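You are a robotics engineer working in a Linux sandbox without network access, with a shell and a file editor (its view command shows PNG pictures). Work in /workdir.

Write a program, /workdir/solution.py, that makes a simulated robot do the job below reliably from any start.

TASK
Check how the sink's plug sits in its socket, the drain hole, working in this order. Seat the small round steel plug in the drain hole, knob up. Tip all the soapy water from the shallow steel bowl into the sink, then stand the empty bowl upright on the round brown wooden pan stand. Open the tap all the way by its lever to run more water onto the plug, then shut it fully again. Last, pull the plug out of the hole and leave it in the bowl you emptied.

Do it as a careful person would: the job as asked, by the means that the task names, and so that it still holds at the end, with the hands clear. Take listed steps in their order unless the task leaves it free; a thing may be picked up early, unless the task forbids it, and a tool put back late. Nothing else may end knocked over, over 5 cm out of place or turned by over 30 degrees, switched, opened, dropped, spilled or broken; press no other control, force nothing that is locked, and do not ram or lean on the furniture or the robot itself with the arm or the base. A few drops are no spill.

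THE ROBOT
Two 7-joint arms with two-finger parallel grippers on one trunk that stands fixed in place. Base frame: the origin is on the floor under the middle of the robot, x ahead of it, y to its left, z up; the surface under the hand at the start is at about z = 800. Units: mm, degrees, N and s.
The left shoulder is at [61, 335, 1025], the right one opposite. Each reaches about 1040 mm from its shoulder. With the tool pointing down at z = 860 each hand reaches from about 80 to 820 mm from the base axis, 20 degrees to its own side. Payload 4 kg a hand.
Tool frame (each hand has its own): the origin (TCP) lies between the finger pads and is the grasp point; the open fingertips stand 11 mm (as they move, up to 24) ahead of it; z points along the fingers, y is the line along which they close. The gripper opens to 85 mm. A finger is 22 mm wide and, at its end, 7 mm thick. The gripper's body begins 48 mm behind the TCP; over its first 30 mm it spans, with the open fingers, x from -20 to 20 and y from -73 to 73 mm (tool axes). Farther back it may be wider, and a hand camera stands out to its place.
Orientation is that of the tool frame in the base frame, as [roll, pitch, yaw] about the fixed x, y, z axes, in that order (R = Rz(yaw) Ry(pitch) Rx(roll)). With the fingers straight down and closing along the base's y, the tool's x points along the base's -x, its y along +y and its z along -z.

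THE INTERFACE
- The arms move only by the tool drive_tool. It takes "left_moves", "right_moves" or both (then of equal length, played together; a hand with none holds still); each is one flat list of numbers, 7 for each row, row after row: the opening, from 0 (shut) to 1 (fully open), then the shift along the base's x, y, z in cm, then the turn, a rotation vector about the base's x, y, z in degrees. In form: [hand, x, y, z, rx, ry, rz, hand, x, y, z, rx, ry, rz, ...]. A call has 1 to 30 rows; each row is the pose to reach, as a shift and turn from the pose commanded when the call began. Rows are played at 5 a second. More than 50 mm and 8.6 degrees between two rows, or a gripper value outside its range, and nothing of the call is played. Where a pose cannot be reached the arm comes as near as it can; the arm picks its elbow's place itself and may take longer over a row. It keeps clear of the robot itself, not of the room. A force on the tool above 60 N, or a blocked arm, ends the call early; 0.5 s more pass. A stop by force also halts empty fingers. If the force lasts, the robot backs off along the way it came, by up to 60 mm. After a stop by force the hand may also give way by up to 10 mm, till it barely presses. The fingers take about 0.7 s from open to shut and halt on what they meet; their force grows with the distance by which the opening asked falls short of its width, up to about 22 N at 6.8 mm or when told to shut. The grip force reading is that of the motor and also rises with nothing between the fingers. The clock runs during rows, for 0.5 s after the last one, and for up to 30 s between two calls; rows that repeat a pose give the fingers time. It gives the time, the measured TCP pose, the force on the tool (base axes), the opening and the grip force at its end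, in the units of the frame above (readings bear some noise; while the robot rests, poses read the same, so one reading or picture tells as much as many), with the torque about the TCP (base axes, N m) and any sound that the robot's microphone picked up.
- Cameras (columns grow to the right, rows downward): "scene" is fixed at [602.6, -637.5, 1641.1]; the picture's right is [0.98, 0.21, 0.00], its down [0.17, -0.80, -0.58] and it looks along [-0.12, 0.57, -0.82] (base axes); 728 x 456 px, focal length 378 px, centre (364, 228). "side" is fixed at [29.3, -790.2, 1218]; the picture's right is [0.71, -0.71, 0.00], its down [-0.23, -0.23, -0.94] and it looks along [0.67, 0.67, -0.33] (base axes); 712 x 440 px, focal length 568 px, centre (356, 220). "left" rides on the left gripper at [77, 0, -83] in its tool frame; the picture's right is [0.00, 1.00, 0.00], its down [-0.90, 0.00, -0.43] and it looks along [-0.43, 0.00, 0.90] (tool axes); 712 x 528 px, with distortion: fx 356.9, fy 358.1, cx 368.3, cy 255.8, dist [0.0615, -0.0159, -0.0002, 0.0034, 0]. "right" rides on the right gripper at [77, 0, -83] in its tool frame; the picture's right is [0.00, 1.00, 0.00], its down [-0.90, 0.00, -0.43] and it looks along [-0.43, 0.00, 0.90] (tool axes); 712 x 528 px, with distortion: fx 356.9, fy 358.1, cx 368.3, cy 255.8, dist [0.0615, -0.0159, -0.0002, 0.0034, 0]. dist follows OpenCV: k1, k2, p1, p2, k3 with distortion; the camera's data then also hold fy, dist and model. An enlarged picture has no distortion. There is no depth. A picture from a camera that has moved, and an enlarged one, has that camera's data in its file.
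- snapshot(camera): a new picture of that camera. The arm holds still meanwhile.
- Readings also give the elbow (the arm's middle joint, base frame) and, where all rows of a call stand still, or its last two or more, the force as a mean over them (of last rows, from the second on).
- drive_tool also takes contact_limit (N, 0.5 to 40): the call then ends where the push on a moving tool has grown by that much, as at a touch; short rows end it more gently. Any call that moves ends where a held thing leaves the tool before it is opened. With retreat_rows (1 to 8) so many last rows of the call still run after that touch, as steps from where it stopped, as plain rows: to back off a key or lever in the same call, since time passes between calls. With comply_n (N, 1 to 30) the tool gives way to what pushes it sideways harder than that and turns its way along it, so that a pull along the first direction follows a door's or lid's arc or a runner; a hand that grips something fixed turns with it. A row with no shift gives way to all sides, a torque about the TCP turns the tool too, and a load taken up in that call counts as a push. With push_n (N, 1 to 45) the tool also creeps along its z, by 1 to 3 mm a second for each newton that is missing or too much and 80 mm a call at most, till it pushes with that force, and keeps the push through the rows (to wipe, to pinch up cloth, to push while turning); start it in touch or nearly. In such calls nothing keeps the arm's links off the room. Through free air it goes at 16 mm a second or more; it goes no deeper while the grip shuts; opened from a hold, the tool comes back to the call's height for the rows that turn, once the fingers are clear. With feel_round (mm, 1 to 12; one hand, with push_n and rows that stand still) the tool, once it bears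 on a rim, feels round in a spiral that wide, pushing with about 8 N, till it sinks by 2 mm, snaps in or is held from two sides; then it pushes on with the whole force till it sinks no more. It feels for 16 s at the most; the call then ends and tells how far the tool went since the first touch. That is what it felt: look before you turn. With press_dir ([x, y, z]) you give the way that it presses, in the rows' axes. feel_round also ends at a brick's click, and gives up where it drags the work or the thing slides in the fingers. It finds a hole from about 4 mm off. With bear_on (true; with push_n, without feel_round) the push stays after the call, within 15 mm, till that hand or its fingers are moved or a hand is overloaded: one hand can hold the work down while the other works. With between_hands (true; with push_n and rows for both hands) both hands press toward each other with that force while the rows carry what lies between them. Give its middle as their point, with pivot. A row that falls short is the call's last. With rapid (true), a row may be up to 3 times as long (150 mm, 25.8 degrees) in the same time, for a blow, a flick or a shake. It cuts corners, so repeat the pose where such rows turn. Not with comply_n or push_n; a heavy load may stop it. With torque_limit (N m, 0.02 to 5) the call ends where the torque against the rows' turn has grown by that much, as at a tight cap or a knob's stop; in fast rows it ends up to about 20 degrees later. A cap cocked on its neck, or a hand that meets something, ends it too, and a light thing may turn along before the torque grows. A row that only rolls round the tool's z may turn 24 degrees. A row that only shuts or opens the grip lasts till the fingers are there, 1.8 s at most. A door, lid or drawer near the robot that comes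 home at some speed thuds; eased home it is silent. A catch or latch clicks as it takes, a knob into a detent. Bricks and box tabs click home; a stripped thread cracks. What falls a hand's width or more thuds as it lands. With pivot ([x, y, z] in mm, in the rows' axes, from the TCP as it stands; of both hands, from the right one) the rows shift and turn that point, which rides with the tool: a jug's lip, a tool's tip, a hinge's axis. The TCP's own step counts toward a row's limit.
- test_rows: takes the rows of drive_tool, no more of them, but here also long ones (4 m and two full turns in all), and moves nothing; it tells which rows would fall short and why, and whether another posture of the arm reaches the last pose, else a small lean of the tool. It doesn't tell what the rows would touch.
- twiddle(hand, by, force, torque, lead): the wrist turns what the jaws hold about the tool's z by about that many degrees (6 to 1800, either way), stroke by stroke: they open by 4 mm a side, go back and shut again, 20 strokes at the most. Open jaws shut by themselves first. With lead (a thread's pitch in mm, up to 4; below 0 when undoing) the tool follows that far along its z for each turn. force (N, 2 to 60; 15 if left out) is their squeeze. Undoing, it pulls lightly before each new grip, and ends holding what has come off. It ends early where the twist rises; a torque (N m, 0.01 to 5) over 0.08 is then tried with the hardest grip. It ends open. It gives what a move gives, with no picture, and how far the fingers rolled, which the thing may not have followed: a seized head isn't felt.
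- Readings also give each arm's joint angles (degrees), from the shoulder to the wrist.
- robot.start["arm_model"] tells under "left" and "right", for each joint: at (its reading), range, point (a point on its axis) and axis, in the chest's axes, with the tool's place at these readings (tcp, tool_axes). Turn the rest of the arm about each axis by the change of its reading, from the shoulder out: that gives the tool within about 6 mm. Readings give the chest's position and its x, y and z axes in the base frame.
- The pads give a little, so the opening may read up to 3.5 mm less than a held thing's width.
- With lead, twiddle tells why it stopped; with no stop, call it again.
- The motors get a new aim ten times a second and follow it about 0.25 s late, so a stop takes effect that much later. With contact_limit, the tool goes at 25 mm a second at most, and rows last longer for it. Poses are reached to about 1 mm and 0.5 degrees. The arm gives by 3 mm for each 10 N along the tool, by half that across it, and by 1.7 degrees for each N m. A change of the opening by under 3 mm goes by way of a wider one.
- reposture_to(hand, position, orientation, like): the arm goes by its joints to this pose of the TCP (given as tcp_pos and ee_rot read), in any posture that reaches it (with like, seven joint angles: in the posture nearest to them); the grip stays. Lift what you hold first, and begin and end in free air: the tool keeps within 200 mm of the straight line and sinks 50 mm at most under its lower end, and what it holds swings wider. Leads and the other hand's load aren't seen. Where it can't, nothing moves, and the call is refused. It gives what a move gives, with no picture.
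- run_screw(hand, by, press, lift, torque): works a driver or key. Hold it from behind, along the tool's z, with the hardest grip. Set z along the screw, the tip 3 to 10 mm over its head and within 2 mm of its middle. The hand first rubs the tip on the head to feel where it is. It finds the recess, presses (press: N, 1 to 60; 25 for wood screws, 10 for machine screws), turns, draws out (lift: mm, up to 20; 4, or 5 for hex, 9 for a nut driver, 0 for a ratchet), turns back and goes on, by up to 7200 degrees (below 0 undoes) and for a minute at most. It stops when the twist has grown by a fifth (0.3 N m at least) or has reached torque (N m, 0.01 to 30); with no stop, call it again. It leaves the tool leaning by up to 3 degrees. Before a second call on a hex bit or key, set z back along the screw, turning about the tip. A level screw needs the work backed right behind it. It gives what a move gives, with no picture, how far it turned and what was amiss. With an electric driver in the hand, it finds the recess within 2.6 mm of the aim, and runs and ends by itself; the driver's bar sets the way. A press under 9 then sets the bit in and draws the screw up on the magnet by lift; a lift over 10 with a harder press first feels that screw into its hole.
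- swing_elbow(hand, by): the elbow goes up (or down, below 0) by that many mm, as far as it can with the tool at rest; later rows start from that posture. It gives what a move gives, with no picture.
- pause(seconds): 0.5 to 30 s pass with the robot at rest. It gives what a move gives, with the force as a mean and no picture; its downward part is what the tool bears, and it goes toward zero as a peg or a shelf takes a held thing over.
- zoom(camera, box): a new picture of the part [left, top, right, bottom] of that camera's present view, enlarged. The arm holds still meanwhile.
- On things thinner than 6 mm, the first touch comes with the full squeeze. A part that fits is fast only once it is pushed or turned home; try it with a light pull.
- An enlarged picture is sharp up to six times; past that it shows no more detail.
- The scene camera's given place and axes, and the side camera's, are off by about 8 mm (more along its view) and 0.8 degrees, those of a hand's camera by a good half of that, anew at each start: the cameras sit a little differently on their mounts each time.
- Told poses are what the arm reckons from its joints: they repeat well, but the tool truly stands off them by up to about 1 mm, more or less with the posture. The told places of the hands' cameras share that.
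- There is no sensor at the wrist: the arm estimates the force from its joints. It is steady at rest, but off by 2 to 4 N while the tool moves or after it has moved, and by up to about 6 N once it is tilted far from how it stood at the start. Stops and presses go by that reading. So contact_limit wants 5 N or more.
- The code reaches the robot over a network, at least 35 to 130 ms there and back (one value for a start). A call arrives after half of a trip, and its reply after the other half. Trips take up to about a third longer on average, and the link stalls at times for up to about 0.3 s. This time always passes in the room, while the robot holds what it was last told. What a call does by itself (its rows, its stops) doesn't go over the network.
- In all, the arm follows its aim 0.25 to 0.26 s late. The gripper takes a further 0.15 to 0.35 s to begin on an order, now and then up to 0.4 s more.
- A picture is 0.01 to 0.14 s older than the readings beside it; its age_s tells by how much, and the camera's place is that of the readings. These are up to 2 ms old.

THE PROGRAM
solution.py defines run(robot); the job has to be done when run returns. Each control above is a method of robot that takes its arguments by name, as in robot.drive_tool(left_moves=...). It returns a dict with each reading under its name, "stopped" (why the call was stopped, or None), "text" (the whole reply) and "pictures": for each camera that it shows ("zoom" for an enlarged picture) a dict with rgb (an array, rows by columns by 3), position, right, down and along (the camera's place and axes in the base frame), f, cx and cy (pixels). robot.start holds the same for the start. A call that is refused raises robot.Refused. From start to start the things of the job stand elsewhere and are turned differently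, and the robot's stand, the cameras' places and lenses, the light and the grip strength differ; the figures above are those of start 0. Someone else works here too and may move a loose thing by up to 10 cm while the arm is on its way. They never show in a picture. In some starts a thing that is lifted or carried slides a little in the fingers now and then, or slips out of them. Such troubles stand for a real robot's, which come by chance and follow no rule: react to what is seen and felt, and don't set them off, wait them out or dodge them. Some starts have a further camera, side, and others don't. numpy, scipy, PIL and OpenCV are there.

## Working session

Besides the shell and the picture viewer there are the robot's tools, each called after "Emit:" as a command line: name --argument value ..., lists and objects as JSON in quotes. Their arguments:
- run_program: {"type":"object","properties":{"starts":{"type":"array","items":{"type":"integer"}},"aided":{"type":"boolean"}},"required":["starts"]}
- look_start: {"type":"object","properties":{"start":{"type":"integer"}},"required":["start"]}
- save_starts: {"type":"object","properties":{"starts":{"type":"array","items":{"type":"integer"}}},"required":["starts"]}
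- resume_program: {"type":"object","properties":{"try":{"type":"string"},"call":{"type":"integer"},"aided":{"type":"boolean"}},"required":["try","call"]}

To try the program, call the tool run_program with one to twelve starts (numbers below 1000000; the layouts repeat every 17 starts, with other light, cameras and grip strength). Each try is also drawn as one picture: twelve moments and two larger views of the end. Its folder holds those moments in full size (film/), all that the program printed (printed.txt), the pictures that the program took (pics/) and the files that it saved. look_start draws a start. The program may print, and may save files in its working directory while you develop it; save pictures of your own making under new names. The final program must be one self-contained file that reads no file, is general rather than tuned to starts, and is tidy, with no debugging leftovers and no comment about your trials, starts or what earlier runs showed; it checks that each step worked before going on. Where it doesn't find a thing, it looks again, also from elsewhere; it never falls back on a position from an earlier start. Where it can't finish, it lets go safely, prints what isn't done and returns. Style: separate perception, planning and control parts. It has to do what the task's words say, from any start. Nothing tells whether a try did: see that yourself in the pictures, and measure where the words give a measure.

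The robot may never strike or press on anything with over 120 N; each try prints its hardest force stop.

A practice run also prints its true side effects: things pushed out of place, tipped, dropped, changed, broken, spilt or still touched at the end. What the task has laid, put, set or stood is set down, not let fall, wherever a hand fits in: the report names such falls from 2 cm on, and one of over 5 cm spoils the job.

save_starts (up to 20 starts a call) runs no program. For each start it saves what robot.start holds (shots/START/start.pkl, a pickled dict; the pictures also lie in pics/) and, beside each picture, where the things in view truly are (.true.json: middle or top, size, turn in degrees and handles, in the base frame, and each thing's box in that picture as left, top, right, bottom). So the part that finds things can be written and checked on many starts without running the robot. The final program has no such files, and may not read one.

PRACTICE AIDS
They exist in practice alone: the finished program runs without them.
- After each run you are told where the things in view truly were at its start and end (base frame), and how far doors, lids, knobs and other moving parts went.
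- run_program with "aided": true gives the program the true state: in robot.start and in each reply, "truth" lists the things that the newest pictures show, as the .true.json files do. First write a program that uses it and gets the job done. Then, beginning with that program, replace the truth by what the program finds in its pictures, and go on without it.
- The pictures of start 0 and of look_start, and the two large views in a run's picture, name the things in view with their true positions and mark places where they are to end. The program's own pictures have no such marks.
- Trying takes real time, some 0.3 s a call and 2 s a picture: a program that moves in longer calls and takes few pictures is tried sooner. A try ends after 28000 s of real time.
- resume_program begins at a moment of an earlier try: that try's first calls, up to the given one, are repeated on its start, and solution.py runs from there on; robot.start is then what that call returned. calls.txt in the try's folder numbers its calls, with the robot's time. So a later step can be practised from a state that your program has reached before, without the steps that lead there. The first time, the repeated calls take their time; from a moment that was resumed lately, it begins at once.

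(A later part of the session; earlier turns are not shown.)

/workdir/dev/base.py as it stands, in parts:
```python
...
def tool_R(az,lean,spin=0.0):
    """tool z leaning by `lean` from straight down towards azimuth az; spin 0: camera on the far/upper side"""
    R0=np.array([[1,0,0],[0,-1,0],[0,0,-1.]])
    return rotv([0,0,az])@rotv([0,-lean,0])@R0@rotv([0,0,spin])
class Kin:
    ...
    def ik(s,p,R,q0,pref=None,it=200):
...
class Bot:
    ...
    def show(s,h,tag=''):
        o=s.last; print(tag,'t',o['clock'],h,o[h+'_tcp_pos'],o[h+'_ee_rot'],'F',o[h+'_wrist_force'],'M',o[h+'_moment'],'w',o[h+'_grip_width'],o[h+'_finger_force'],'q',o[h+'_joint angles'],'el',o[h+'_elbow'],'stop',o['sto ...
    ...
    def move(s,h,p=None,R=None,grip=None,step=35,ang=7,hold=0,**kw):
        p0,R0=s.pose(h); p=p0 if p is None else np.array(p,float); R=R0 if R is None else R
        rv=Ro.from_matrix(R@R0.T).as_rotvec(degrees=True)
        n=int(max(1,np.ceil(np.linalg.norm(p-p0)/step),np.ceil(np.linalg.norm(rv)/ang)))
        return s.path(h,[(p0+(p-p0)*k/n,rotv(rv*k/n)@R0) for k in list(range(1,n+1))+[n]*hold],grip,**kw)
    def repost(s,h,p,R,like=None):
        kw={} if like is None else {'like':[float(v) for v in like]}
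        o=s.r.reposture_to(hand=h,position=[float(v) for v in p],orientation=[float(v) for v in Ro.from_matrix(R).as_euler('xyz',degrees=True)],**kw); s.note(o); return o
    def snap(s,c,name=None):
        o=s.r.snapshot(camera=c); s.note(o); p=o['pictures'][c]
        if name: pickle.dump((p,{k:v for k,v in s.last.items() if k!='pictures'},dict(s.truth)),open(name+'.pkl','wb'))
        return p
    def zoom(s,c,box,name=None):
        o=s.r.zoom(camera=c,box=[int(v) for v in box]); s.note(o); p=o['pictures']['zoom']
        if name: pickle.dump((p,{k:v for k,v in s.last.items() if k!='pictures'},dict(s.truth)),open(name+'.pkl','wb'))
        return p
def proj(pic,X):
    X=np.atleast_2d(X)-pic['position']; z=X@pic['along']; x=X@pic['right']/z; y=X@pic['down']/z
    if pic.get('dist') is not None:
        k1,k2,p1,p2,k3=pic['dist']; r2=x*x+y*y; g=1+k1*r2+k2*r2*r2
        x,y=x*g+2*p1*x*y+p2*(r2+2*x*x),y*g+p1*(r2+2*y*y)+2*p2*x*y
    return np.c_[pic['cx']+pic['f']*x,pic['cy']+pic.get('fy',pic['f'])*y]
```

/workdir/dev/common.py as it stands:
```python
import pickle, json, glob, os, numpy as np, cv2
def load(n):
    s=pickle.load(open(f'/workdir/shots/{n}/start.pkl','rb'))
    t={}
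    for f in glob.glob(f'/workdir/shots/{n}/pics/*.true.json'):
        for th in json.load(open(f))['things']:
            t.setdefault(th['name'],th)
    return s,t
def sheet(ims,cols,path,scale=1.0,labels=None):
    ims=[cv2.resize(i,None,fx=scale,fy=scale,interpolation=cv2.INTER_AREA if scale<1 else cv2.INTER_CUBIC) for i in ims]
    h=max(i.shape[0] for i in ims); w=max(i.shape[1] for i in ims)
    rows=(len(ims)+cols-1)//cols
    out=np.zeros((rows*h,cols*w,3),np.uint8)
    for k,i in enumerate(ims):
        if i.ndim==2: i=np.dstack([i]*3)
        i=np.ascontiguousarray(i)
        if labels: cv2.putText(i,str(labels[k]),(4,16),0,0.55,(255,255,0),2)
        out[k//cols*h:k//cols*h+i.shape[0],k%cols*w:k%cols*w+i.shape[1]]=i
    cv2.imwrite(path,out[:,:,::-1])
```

```bash
cd /workdir/runs/002_start10; ls . pics film; head -c 3500 printed.txt; cut -c1-150 calls.txt | head -12; cd ../../dev; cat >> common.py <<'EOF'
def pk(path): return pickle.load(open(path,'rb'))
EOF
python3 -c "
from common import *
d='../runs/002_start10/'
import os
f=lambda n:cv2.resize(pk(glob.glob(d+'**/'+n+'.pkl',recursive=True)[0])[0]['rgb'],(640,476))
N=['l1','l2','l2z','r1','r2','r2z','r3','r4','sidelev']
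sheet([f(n) for n in N],3,'../view/a.png',1,N)
"
```

```text
.:
calls.txt
film
film.png
l1.pkl
l2.pkl
l2z.pkl
l3.pkl
pics
printed.txt
r1.pkl
r2.pkl
r2z.pkl
r3.pkl
r4.pkl
scenebowl.pkl
scenelev.pkl
sceneplug.pkl
sidebowl.pkl
sidelev.pkl
sideplug.pkl
solution.py

film:
00_0s.png
01_10s.png
02_10s.png
03_22s.png
04_22s.png
05_25s.png
06_25s.png
07_31s.png
08_31s.png
09_31s.png
10_31s.png
11_31s.png

pics:
000_left.json
000_left.png
000_right.json
000_right.png
000_scene.json
000_scene.png
000_side.json
000_side.png
004_left.json
004_left.png
006_left.json
006_left.png
007_zoom.json
007_zoom.png
009_left.json
009_left.png
010_zoom.json
010_zoom.png
011_zoom.json
011_zoom.png
012_zoom.json
012_zoom.png
013_zoom.json
013_zoom.png
014_zoom.json
014_zoom.png
015_zoom.json
015_zoom.png
018_right.json
018_right.png
020_right.json
020_right.png
021_zoom.json
021_zoom.png
022_scene.json
022_scene.png
023_side.json
023_side.png
026_right.json
026_right.png
029_right.json
029_right.png
030_scene.json
030_scene.png
031_side.json
031_side.png
['plug', 'kitchen sink plug hole', 'steel bowl of soapy water', 'sink bowl', 'wooden pan stand', 'tap lever', 'tap spout']
clock: 1.4
left_tcp_pos: [419.5, 250.4, 1100.1]
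left_ee_rot: [-179.8, 0.1, 180.0]
left_wrist_force: [0.6, -2.5, 0.4]
left_moment: [0.4, 0.03, 0.19]
left_grip_width: 85.2
left_finger_force: 0.1
left_joint angles: [-17.0, 10.0, -35.2, 87.5, 5.6, 84.2, 161.7]
left_elbow: [123.9, 355.8, 1440.0]
right_tcp_pos: [474.4, -265.5, 1085.4]
right_ee_rot: [179.9, 0.0, 179.9]
right_wrist_force: [0.3, 1.3, 0.7]
right_moment: [-0.23, 0.17, -0.17]
right_grip_width: 85.2
right_finger_force: 0.1
right_joint angles: [-35.2, 30.9, -74.7, 80.5, 29.6, 90.3, 143.1]
right_elbow: [225.9, -460.1, 1389.0]
left joints allow a turn about the tool's z of: [70.0, -340.0]
chest position: [0.0, 0.0, 1024.9]
chest axes: [[1.0, 0.0, 0.0], [0.0, 1.0, 0.0], [0.0, 0.0, 1.0]]
dict_keys(['stopped', 'text', 'clock', 'left_tcp_pos', 'left_ee_rot', 'left_wrist_force', 'left_moment', 'left_grip_width', 'left_finger_force', 'left_joint angles', 'left_elbow', 'right_tcp_pos', 'right_ee_rot', 'right_wrist_force', 'right_moment', 'right_grip_width', 'right_finger_force', 'right_joint angles', 'right_elbow', "left joints allow a turn about the tool's z of", 'chest position', 'chest axes', 'truth', 'pictures']) dict_keys([]) 1.0273029804229736
[ -8.57  21.95  -2.49 101.24  -3.39  32.02   8.93] 2.0293846545044777e-08 3.1025540451631737e-09
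clock: 9.8
left_tcp_pos: [607.9, 378.2, 962.6]
left_ee_rot: [179.9, -25.0, -0.1]
left_wrist_force: [-1.2, -1.8, -0.1]
left_moment: [0.52, -0.17, 0.31]
left_grip_width: 85.2
left_finger_force: 0.1
left_joint angles: [-7.8, 21.9, -1.1, 101.2, -5.0, 32.2, 10.6]
left_elbow: [215.0, 356.9, 1415.0]
right_tcp_pos: [474.4, -265.4, 1085.4]
right_ee_rot: [179.9, 0.1, 179.9]
right_wrist_force: [-0.2, 1.5, 0.2]
right_moment: [-0.3, 0.08, -0.27]
right_grip_width: 85.2
right_finger_force: 0.0
right_joint angles: [-35.2, 30.8, -74.7, 80.5, 29.6, 90.3, 143.1]
right_elbow: [225.9, -458.9, 1389.1]
chest position: [0.0, 0.0, 1024.9]
chest axes: [[1.0, 0.0, 0.0], [0.0, 1.0, 0.0], [0.0, 0.0, 1.0]]
 t 11.2 left [647.8, 377.7, 873.6] [179.8, -25.0, 0.3] F [-2.0, 1.6, 1.1] M [0.08, -0.15, -0.06] w 85.2 0.0 q [-7.0, 34.0, -1.3, 100.4, -5.5, 20.8, 10.5] el [292.9, 364.2, 1374.0] stop None
{'position': array([682.2, 378.4, 981.4]), 'right': array([ 0., -1.,  0.]), 'down': array([-1.  , -0.  ,  0.01]), 'along': array([-0.01, -0.  , -1.  ]), 'f': 1056.5, 'cx': 360.8, 'cy': 61.3, 'age_s': 0.047, 'rgb': (526, 712, 3)}
 t 12.6 left [577.6, 378.5, 883.6] [-179.6, -25.3, -0.4] F [1.4, 0.7, -0.7] M [0.1, 0.27, 0.15] w 85.2 0.0 q [-9.3, 26.1, -2.9, 113.5, -5.4, 15.3, 12.1] el [242.0, 365.1, 1403.1] stop None
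[ 27.34  14.66  -7.26 113.08  11.94  28.12 -18.3 ] 1.0397295229357502e-08 1.6791573138780285e-09
clock: 22.1
left_tcp_pos: [578.0, 378.5, 883.0]
left_ee_rot: [-179.5, -25.1, -0.4]
left_wrist_force: [-1.1, 1.3, -0.6]
left_moment: [0.1, -0.12, 0.09]
left_grip_width: 85.2
left_finger_force: 0.1
left_joint angles: [-9.2, 26.3, -2.8, 113.3, -5.4, 15.6, 12.1]
left_elbow: [243.0, 365.0, 1402.0]
right_tcp_pos: [472.7, -79.8, 960.0]
right_ee_rot: [179.8, -24.9, 25.1]
right_wrist_force: [-0.5, 2.6, -0.8]
right_moment: [-0.34, 0.06, -0.38]
right_grip_width: 85.2
right_finger_force: 0.1
right_joint angles: [25.9, 14.8, -9.3, 112.9, 13.7, 28.6, -20.0]
right_elbow: [158.1, -288.2, 1432.1]
chest position: [0.0, 0.0, 1024.9]
chest axes: [[1.0, 0.0, 0.0], [0.0, 1.0, 0.0], [0.0, 01 1.4 s drive_tool
2 9.8 s reposture_to
3 9.9 s snapshot
4 11.2 s drive_tool
5 11.2 s snapshot
6 11.3 s zoom
7 12.6 s drive_tool
8 12.6 s snapshot
9 12.7 s zoom
10 12.8 s zoom
11 12.9 s zoom
12 13.0 s zoom
```

View /workdir/view/a.png

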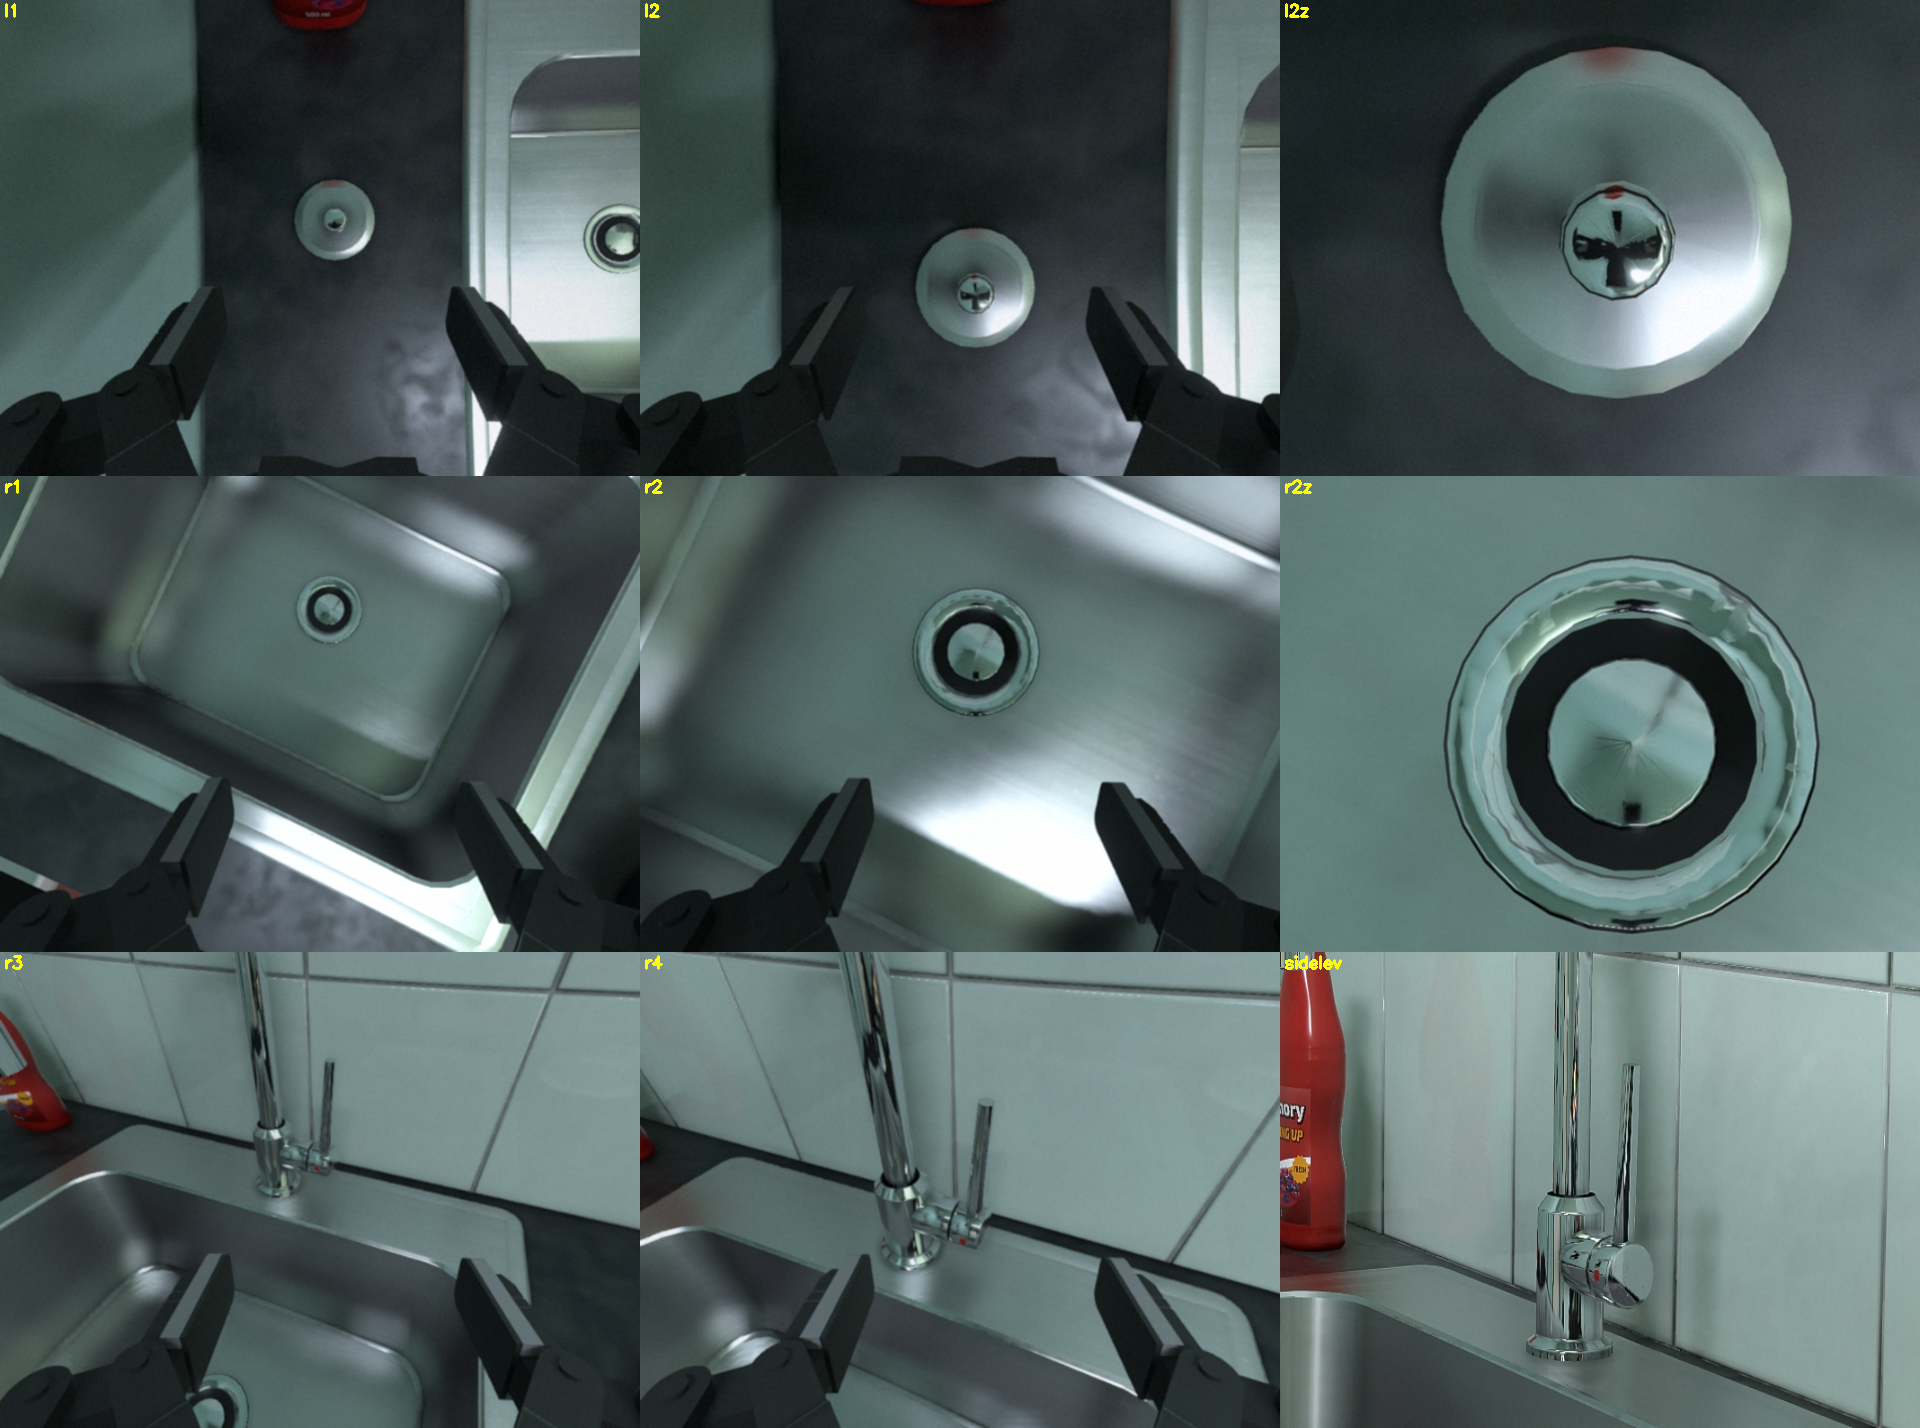

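```bash
cd /workdir/dev; python3 -c "
from common import *
d='../runs/002_start10/'
f=lambda n:pk(d+n+'.pkl')[0]['rgb']
N=['sideplug','sceneplug','sidebowl','scenebowl']
I=[f(n) for n in N]+[cv2.imread(d+'pics/'+n)[:,:,::-1] for n in ['022_scene.png','023_side.png','030_scene.png','031_side.png']]
sheet([cv2.resize(i,(600,int(600*i.shape[0]/i.shape[1]))) for i in I],3,'../view/a.png',1)
for n in N: print({k:v for k,v in pk(d+n+'.pkl')[0].items() if k!='rgb'}, f(n).shape)
"
```

```text
{'position': array([   59.8, -1255.8,  1095.6]), 'right': array([ 0.8946, -0.4468,  0.    ]), 'down': array([-0.049 , -0.0981, -0.994 ]), 'along': array([ 0.4441,  0.8892, -0.1096]), 'f': 5319.1, 'cx': 985.2, 'cy': -52.8, 'age_s': 0.083} (440, 712, 3)
{'position': array([ 484.1, -882.7, 1376.1]), 'right': array([ 0.9999, -0.0162,  0.    ]), 'down': array([-0.0088, -0.5418, -0.8405]), 'along': array([ 0.0136,  0.8404, -0.5419]), 'f': 4264.0, 'cx': -78.3, 'cy': 893.8, 'age_s': 0.111} (456, 728, 3)
{'position': array([   59.8, -1255.8,  1095.6]), 'right': array([ 0.8946, -0.4468,  0.    ]), 'down': array([-0.049 , -0.0981, -0.994 ]), 'along': array([ 0.4441,  0.8892, -0.1096]), 'f': 1662.2, 'cx': 389.0, 'cy': -52.2, 'age_s': 0.102} (440, 712, 3)
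{'position': array([ 484.1, -882.7, 1376.1]), 'right': array([ 0.9999, -0.0162,  0.    ]), 'down': array([-0.0088, -0.5418, -0.8405]), 'along': array([ 0.0136,  0.8404, -0.5419]), 'f': 1332.5, 'cx': 412.4, 'cy': -145.3, 'age_s': 0.053} (456, 728, 3)
```

View /workdir/view/a.png

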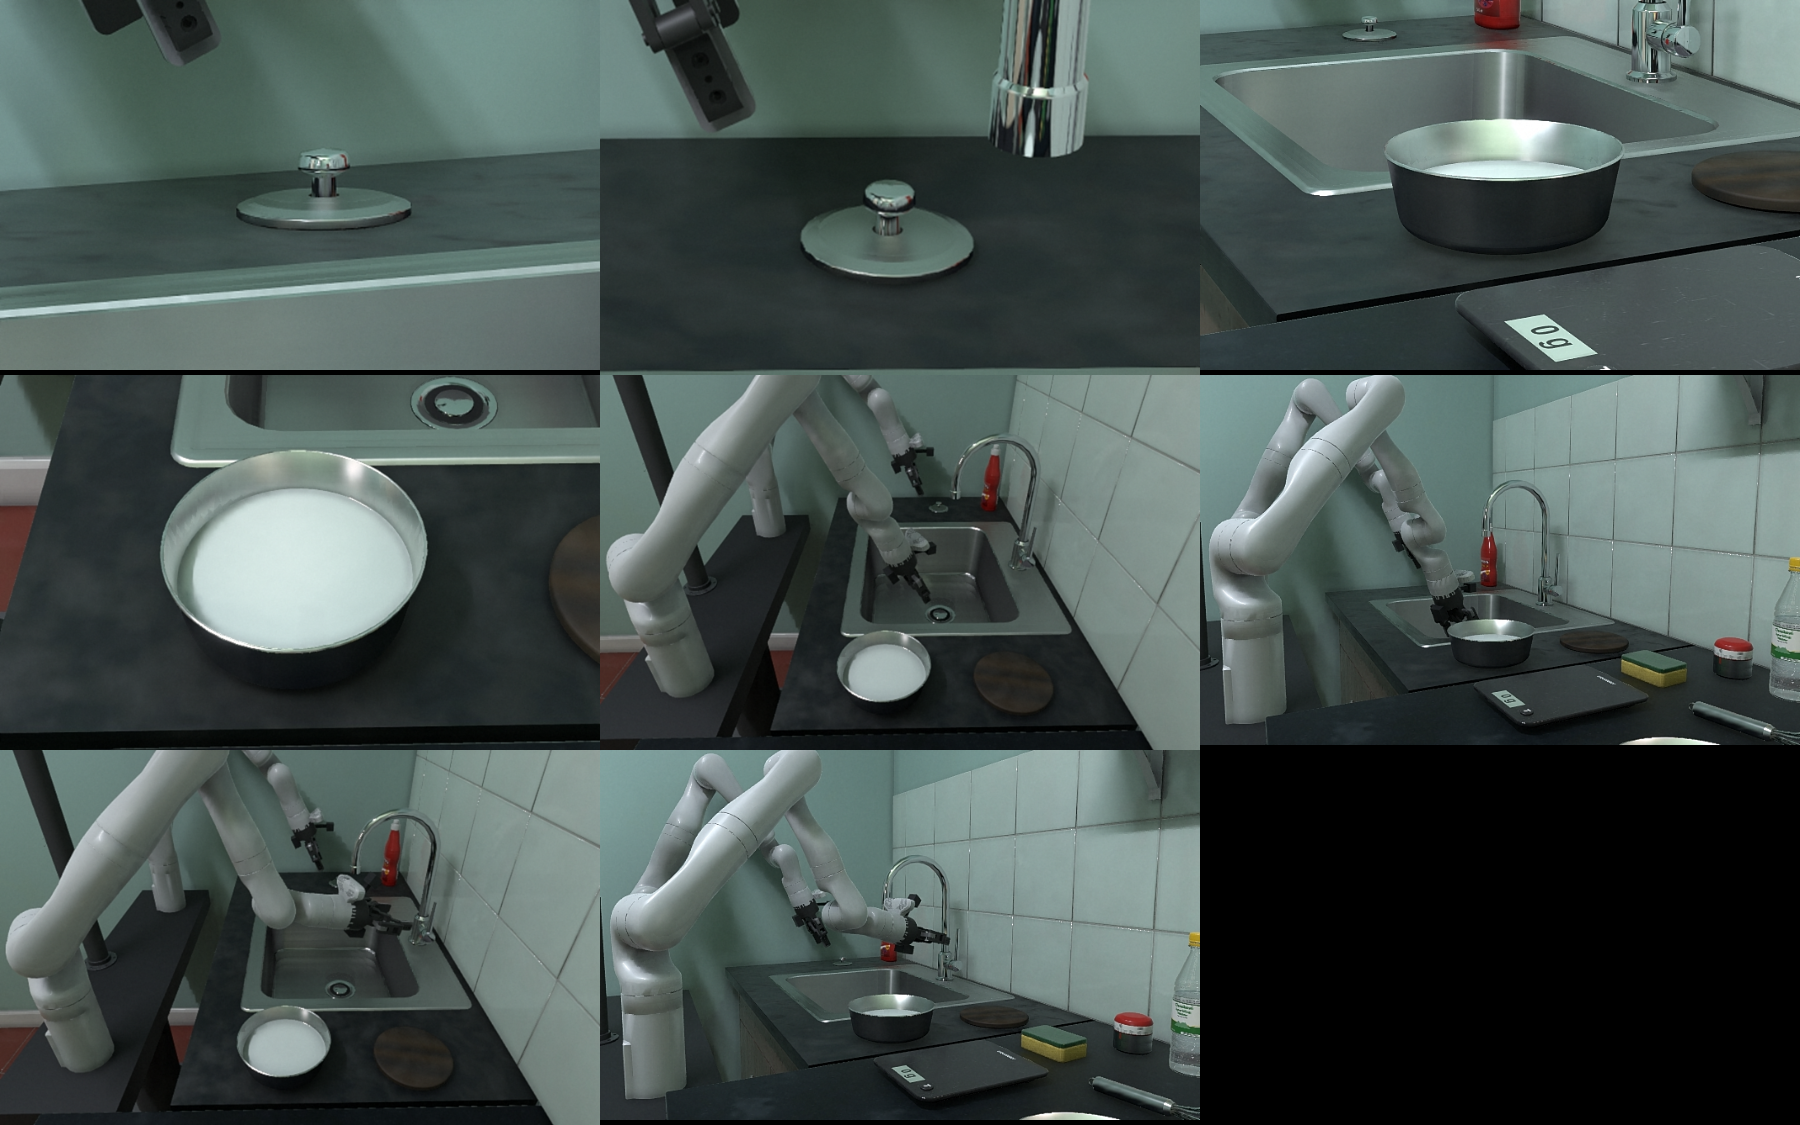

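```bash
cd /workdir; cat > dev/e2.py <<'EOF'
def run(robot):
    b=Bot(robot); T=b.truth
    k=Kin(robot.start,'right'); pref=np.array([0,20,0,80,0,60,0.])
    cam=robot.start['pictures']['side']
    p=np.array([560,-330,900.]); d=p-cam['position']; az=np.degrees(np.arctan2(d[1],d[0]))
    R=tool_R(az-90,0); q,e,a=k.ik(p,R,pref,pref); b.repost('right',p,R,q); b.show('right')
    def z(name):
        u=proj(cam,p+[0,0,150])[0]; b.zoom('side',[max(0,u[0]-200),max(0,u[1]-135),u[0]+200,u[1]+115],name)
        u=proj(cam,p+[0,0,80])[0]; b.zoom('side',[max(0,u[0]-110),max(0,u[1]-68),u[0]+110,u[1]+68],name+'z')
    z('h1')
    b.move('right',p,tool_R(az,0),hold=2); b.show('right'); z('h2')
    b.move('right',p,tool_R(az,0),grip=0.45,hold=5); b.show('right'); z('h3')
    b.snap('right','g45')
    b.move('right',p,tool_R(az,0),grip=0.0,hold=5); b.show('right'); z('h4')
    b.snap('right','g0')
    b.move('right',[450,-300,1100],tool_R(0,100),grip=1); b.show('right'); b.snap('right','w1')
    b.move('right',[450,-300,1200],tool_R(-20,110)); b.show('right'); b.snap('right','w2')
    b.move('right',[500,-400,1100],tool_R(30,100)); b.show('right'); b.snap('right','w3')
EOF
cat dev/base.py dev/e2.py > solution.py
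```

```text
(no output)
```

Emit:
run_program --starts '[10]'

```text
start 10: the program ran to its end; ended at 25 s after 20 calls; force stops 0; side effects: none; picture: runs/003_start10/film.png
truly, at the start (base frame, mm): plug middle [648.0, 378.0, 813.0], turned 135.0 degrees; kitchen sink plug hole top [623.0, 0.0, 630.0], turned -90.0 degrees; steel bowl of soapy water middle [467.0, -398.0, 829.0], turned 10.0 degrees; sink bowl middle [594.0, 0.0, 642.0], turned -90.0 degrees; wooden pan stand middle [706.0, -400.0, 807.0], turned -11.0 degrees; tap lever middle [828.0, -60.0, 872.0], turned to 0.0 degrees (shut 0.0, open 40.0); tap spout middle [750.0, 0.0, 1072.0], turned to 0.0 degrees (shut 0.0, open 60.0)
truly, at the end (base frame, mm): plug middle [648.0, 378.0, 813.0], turned 135.0 degrees; kitchen sink plug hole top [623.0, 0.0, 630.0], turned -90.0 degrees; steel bowl of soapy water middle [467.0, -398.0, 829.0], turned 10.0 degrees; sink bowl middle [594.0, 0.0, 642.0], turned -90.0 degrees; wooden pan stand middle [706.0, -400.0, 807.0], turned -11.0 degrees; tap lever middle [828.0, -60.0, 872.0], turned to 0.0 degrees (shut 0.0, open 40.0); tap spout middle [750.0, 0.0, 1072.0], turned to 0.0 degrees (shut 0.0, open 60.0); kitchen scale middle [470.0, -630.0, 809.0], turned -90.0 degrees; sponge middle [675.0, -610.0, 816.0]; kitchen scale tare button middle [384.0, -685.0, 819.0], slid to -0.0 (shut 0.0, open 2.0)
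truly, parts that move: tap lever turns from 0 (shut) to 40 (open) degrees: 0 at the start, 0 to 0 on the way, 0 at the end; tap spout turns from 0 (shut) to 60 (open) degrees: 0 at the start, 0 to 0 on the way, 0 at the end; kitchen scale tare button slides from 0 (shut) to 2 (open) mm: -0 at the start, -0 to -0 on the way, -0 at the end; dial turns from 0 (shut) to 355 (open) degrees: 0 at the start, 0 to 0 on the way, 0 at the end
 t 9.2 right [559.9, -329.9, 899.5] [-180.0, 0.1, -28.5] F [-0.6, 2.6, 1.0] M [-0.43, -0.03, -0.32] w 85.2 0.0 q [4.4, 33.7, 7.2, 88.3, -4.7, 58.5, -24.3] el [293.9, -318.0, 1374.9] stop None
 t 13.0 right [559.6, -329.8, 900.7] [179.9, -0.2, 61.7] F [-0.1, 2.9, 0.2] M [-0.38, -0.04, -0.14] w 85.2 0.1 q [-10.2, 34.7, -16.1, 87.9, 10.5, 58.8, 53.1] el [292.8, -378.2, 1372.0] stop None
 t 15.0 right [560.3, -330.2, 900.1] [-179.6, 0.1, 61.7] F [-2.2, 1.2, 0.1] M [-0.23, -0.36, -0.06] w 38.4 0.0 q [-10.1, 35.1, -16.0, 87.2, 10.5, 59.5, 53.2] el [296.1, -377.9, 1370.1] stop None
 t 17.1 right [560.2, -330.1, 900.0] [179.9, -0.2, 61.7] F [-1.0, 2.1, -0.2] M [-0.2, -0.04, -0.07] w 0.0 22.2 q [-10.2, 34.8, -16.1, 87.8, 10.5, 58.7, 53.1] el [293.9, -378.1, 1371.0] stop None
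 t 20.9 right [495.7, -312.2, 1018.6] [153.7, -56.7, 46.5] F [-3.2, 3.8, -2.0] M [-0.17, -0.6, -0.95] w 85.2 0.1 q [-83.8, 31.6, -89.8, 144.8, -17.4, -25.8, 64.2] el [72.2, -544.9, 1387.1] stop None
 t 22.0 right [495.7, -312.7, 1019.8] [153.0, -57.0, 47.1] F [-2.9, 5.0, -1.1] M [-0.31, -0.16, -0.98] w 85.2 0.1 q [-84.2, 28.1, -86.8, 145.1, -6.1, -25.2, 52.8] el [68.0, -522.9, 1398.9] stop None
 t 24.5 right [500.5, -400.2, 1100.9] [-1.0, -80.2, -148.8] F [-2.8, 4.6, -2.0] M [0.27, -0.33, -0.98] w 85.2 0.0 q [-98.5, 87.7, -90.6, 135.5, 56.7, -13.0, 31.6] el [-13.0, -744.0, 1047.9] stop None
```

```bash
cd /workdir/dev; cat > t.py <<'EOF'
from common import *; from base import *
d='../runs/003_start10/'
I=[]
for n,ax in (('h1',0),('h2',1),('h1z',0),('h2z',1),('h3z',1),('h4z',1)):
    p,o,_=pk(d+n+'.pkl'); im=(255*(p['rgb']/255.)**0.6).astype(np.uint8).copy(); t=np.array(o['right_tcp_pos']); R=Ro.from_euler('xyz',o['right_ee_rot'],degrees=True).as_matrix()
    st=20 if 'z' in n else 50
    for a in range(-100,101,st):
        u=proj(p,[t+R[:,ax]*a+R[:,2]*z for z in(-400,40)]).astype(int); cv2.line(im,tuple(u[0]),tuple(u[1]),(255,255,0) if a==0 else (0,150,255),1)
    for z in range(-400,41,st):
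        u=proj(p,[t+R[:,ax]*a+R[:,2]*z for a in(-100,100)]).astype(int); cv2.line(im,tuple(u[0]),tuple(u[1]),(255,255,0) if z==0 else (0,150,255),1); cv2.putText(im,str(z),tuple(u[1]),0,0.4,(255,255,0))
    I.append(im[:,130:580])
sheet(I,3,'../view/a.png',1.4)
EOF
python3 t.py
```

```text
(no output)
```

View /workdir/view/a.png

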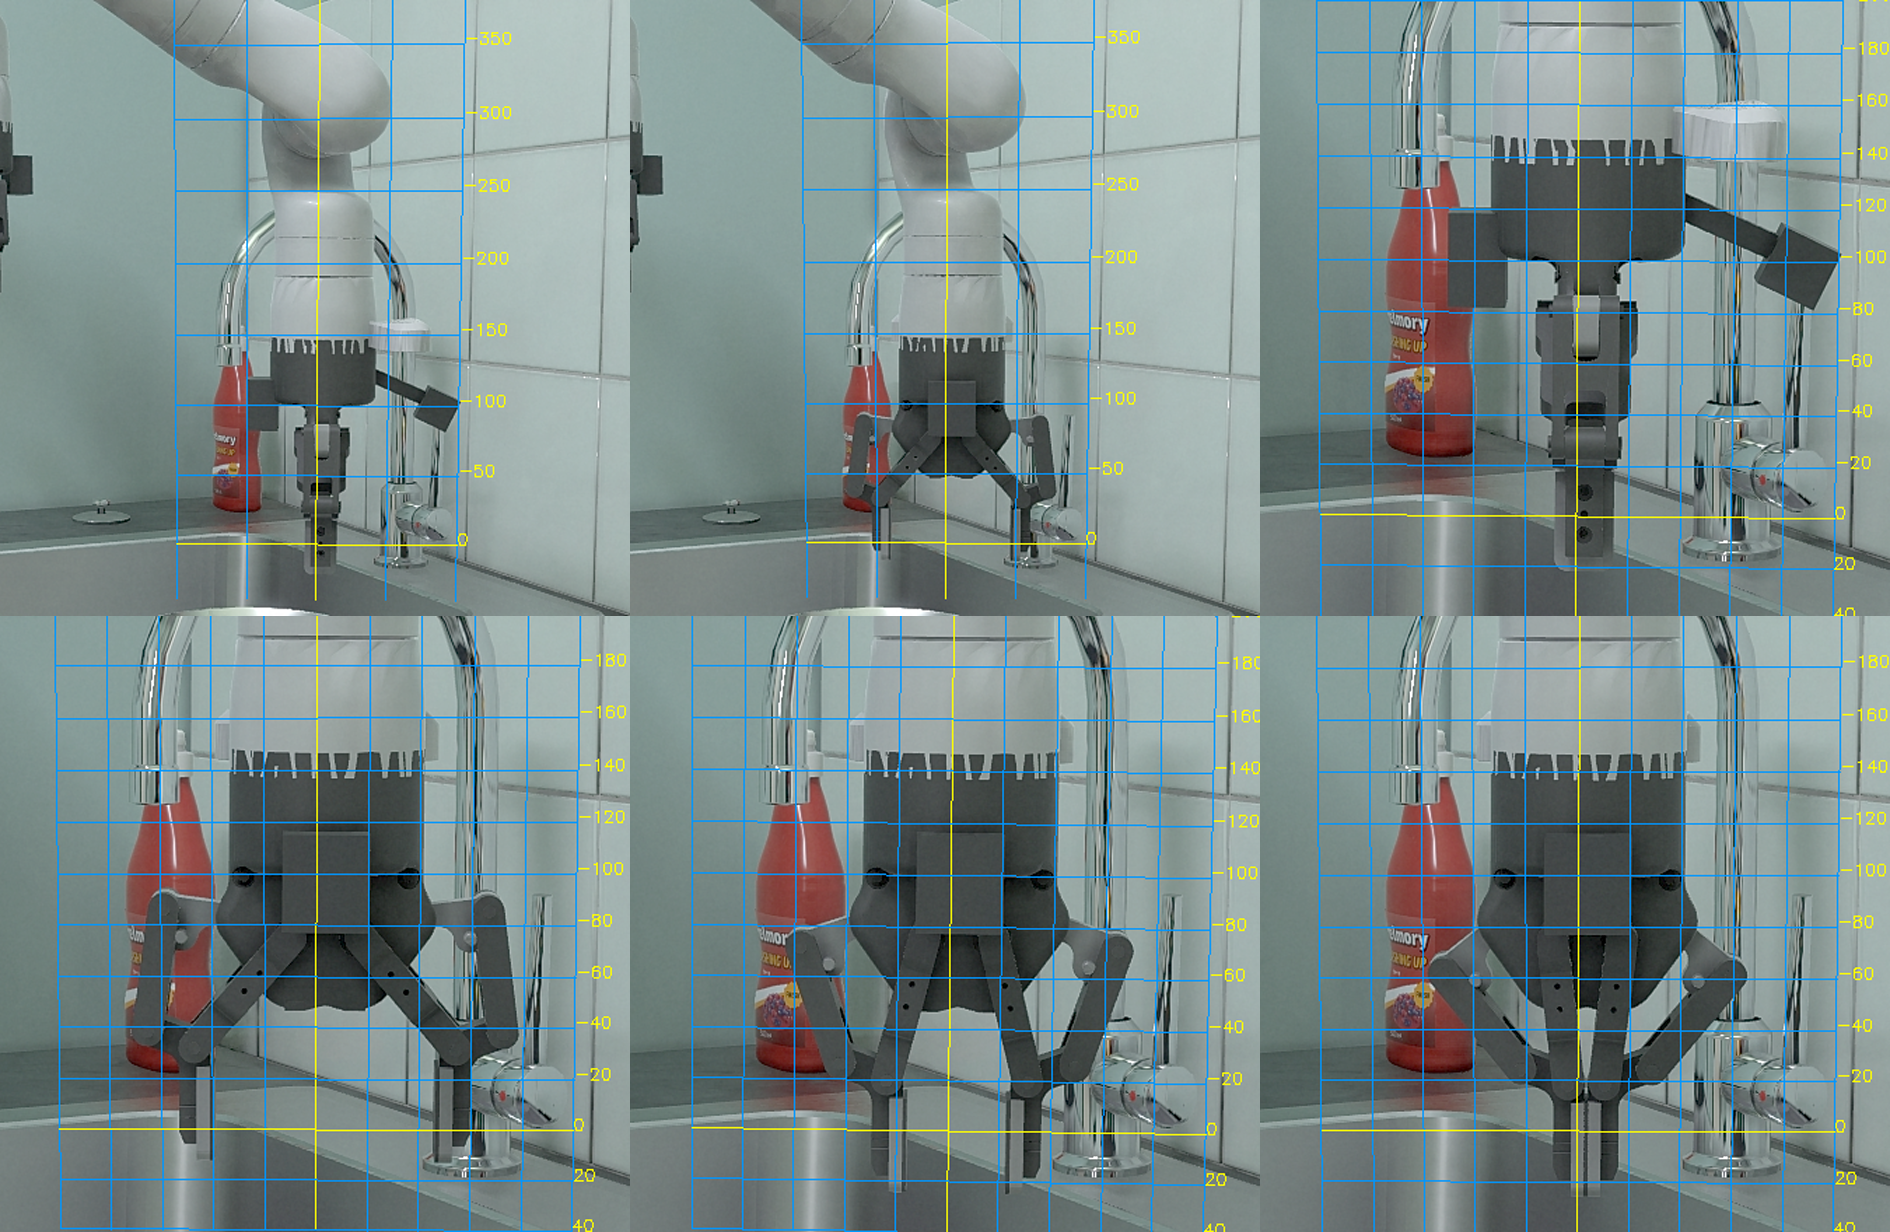

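```bash
cd /workdir/dev; cat > t.py <<'EOF'
from common import *; from base import *
I=[]
def seg(im,p,A,B,col):
    X=np.linspace(A,B,40); ok=(X-p['position'])@p['along']>60
    u=proj(p,X[ok]); u=u[(np.abs(u)<3000).all(1)]
    if len(u)>1: cv2.polylines(im,[u.astype(np.int32)],False,col,1)
def draw(p,dx):
    im=(255*(p['rgb']/255.)**0.7).astype(np.uint8).copy()
    W=dx+265; Y=500
    seg(im,p,[W,-900,800],[W,Y,800],(255,255,0)); seg(im,p,[W-620,Y,800],[W,Y,800],(255,255,0)); seg(im,p,[W,Y,800],[W,Y,1500],(255,255,0)); seg(im,p,[W-620,Y,800],[W-620,-Y,800],(255,255,0))
    y0,z0,dp=-480,1350,160
    for z in (z0,z0-25):
        seg(im,p,[W,y0,z],[W-dp,y0,z],(255,0,0)); seg(im,p,[W-dp,y0,z],[W-dp,y0-600,z],(255,0,0))
    a=np.linspace(0,np.pi,20); P=[[dx+205,0,800]]+[[dx+110+95*np.cos(t),0,1065+95*np.sin(t)] for t in a]+[[dx+15,0,1020]]
    for A,B in zip(P,P[1:]): seg(im,p,A,B,(0,255,0))
    return im
for n,c in ((5,'scene'),(13,'scene'),(4,'scene'),(8,'scene'),(2,'scene'),(8,'side')):
    s,t=load(n); I.append(draw(s['pictures'][c],t['kitchen sink plug hole']['top'][0]))
I.append(draw(pk('../runs/002_start10/l1.pkl')[0],623))
I.append(draw(pk('../runs/003_start10/w3.pkl')[0],623))
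I.append(draw(pk('../runs/003_start10/w1.pkl')[0],623))
sheet([i[:480] for i in I],3,'../view/a.png',0.88)
EOF
python3 t.py
```

```text
(no output)
```

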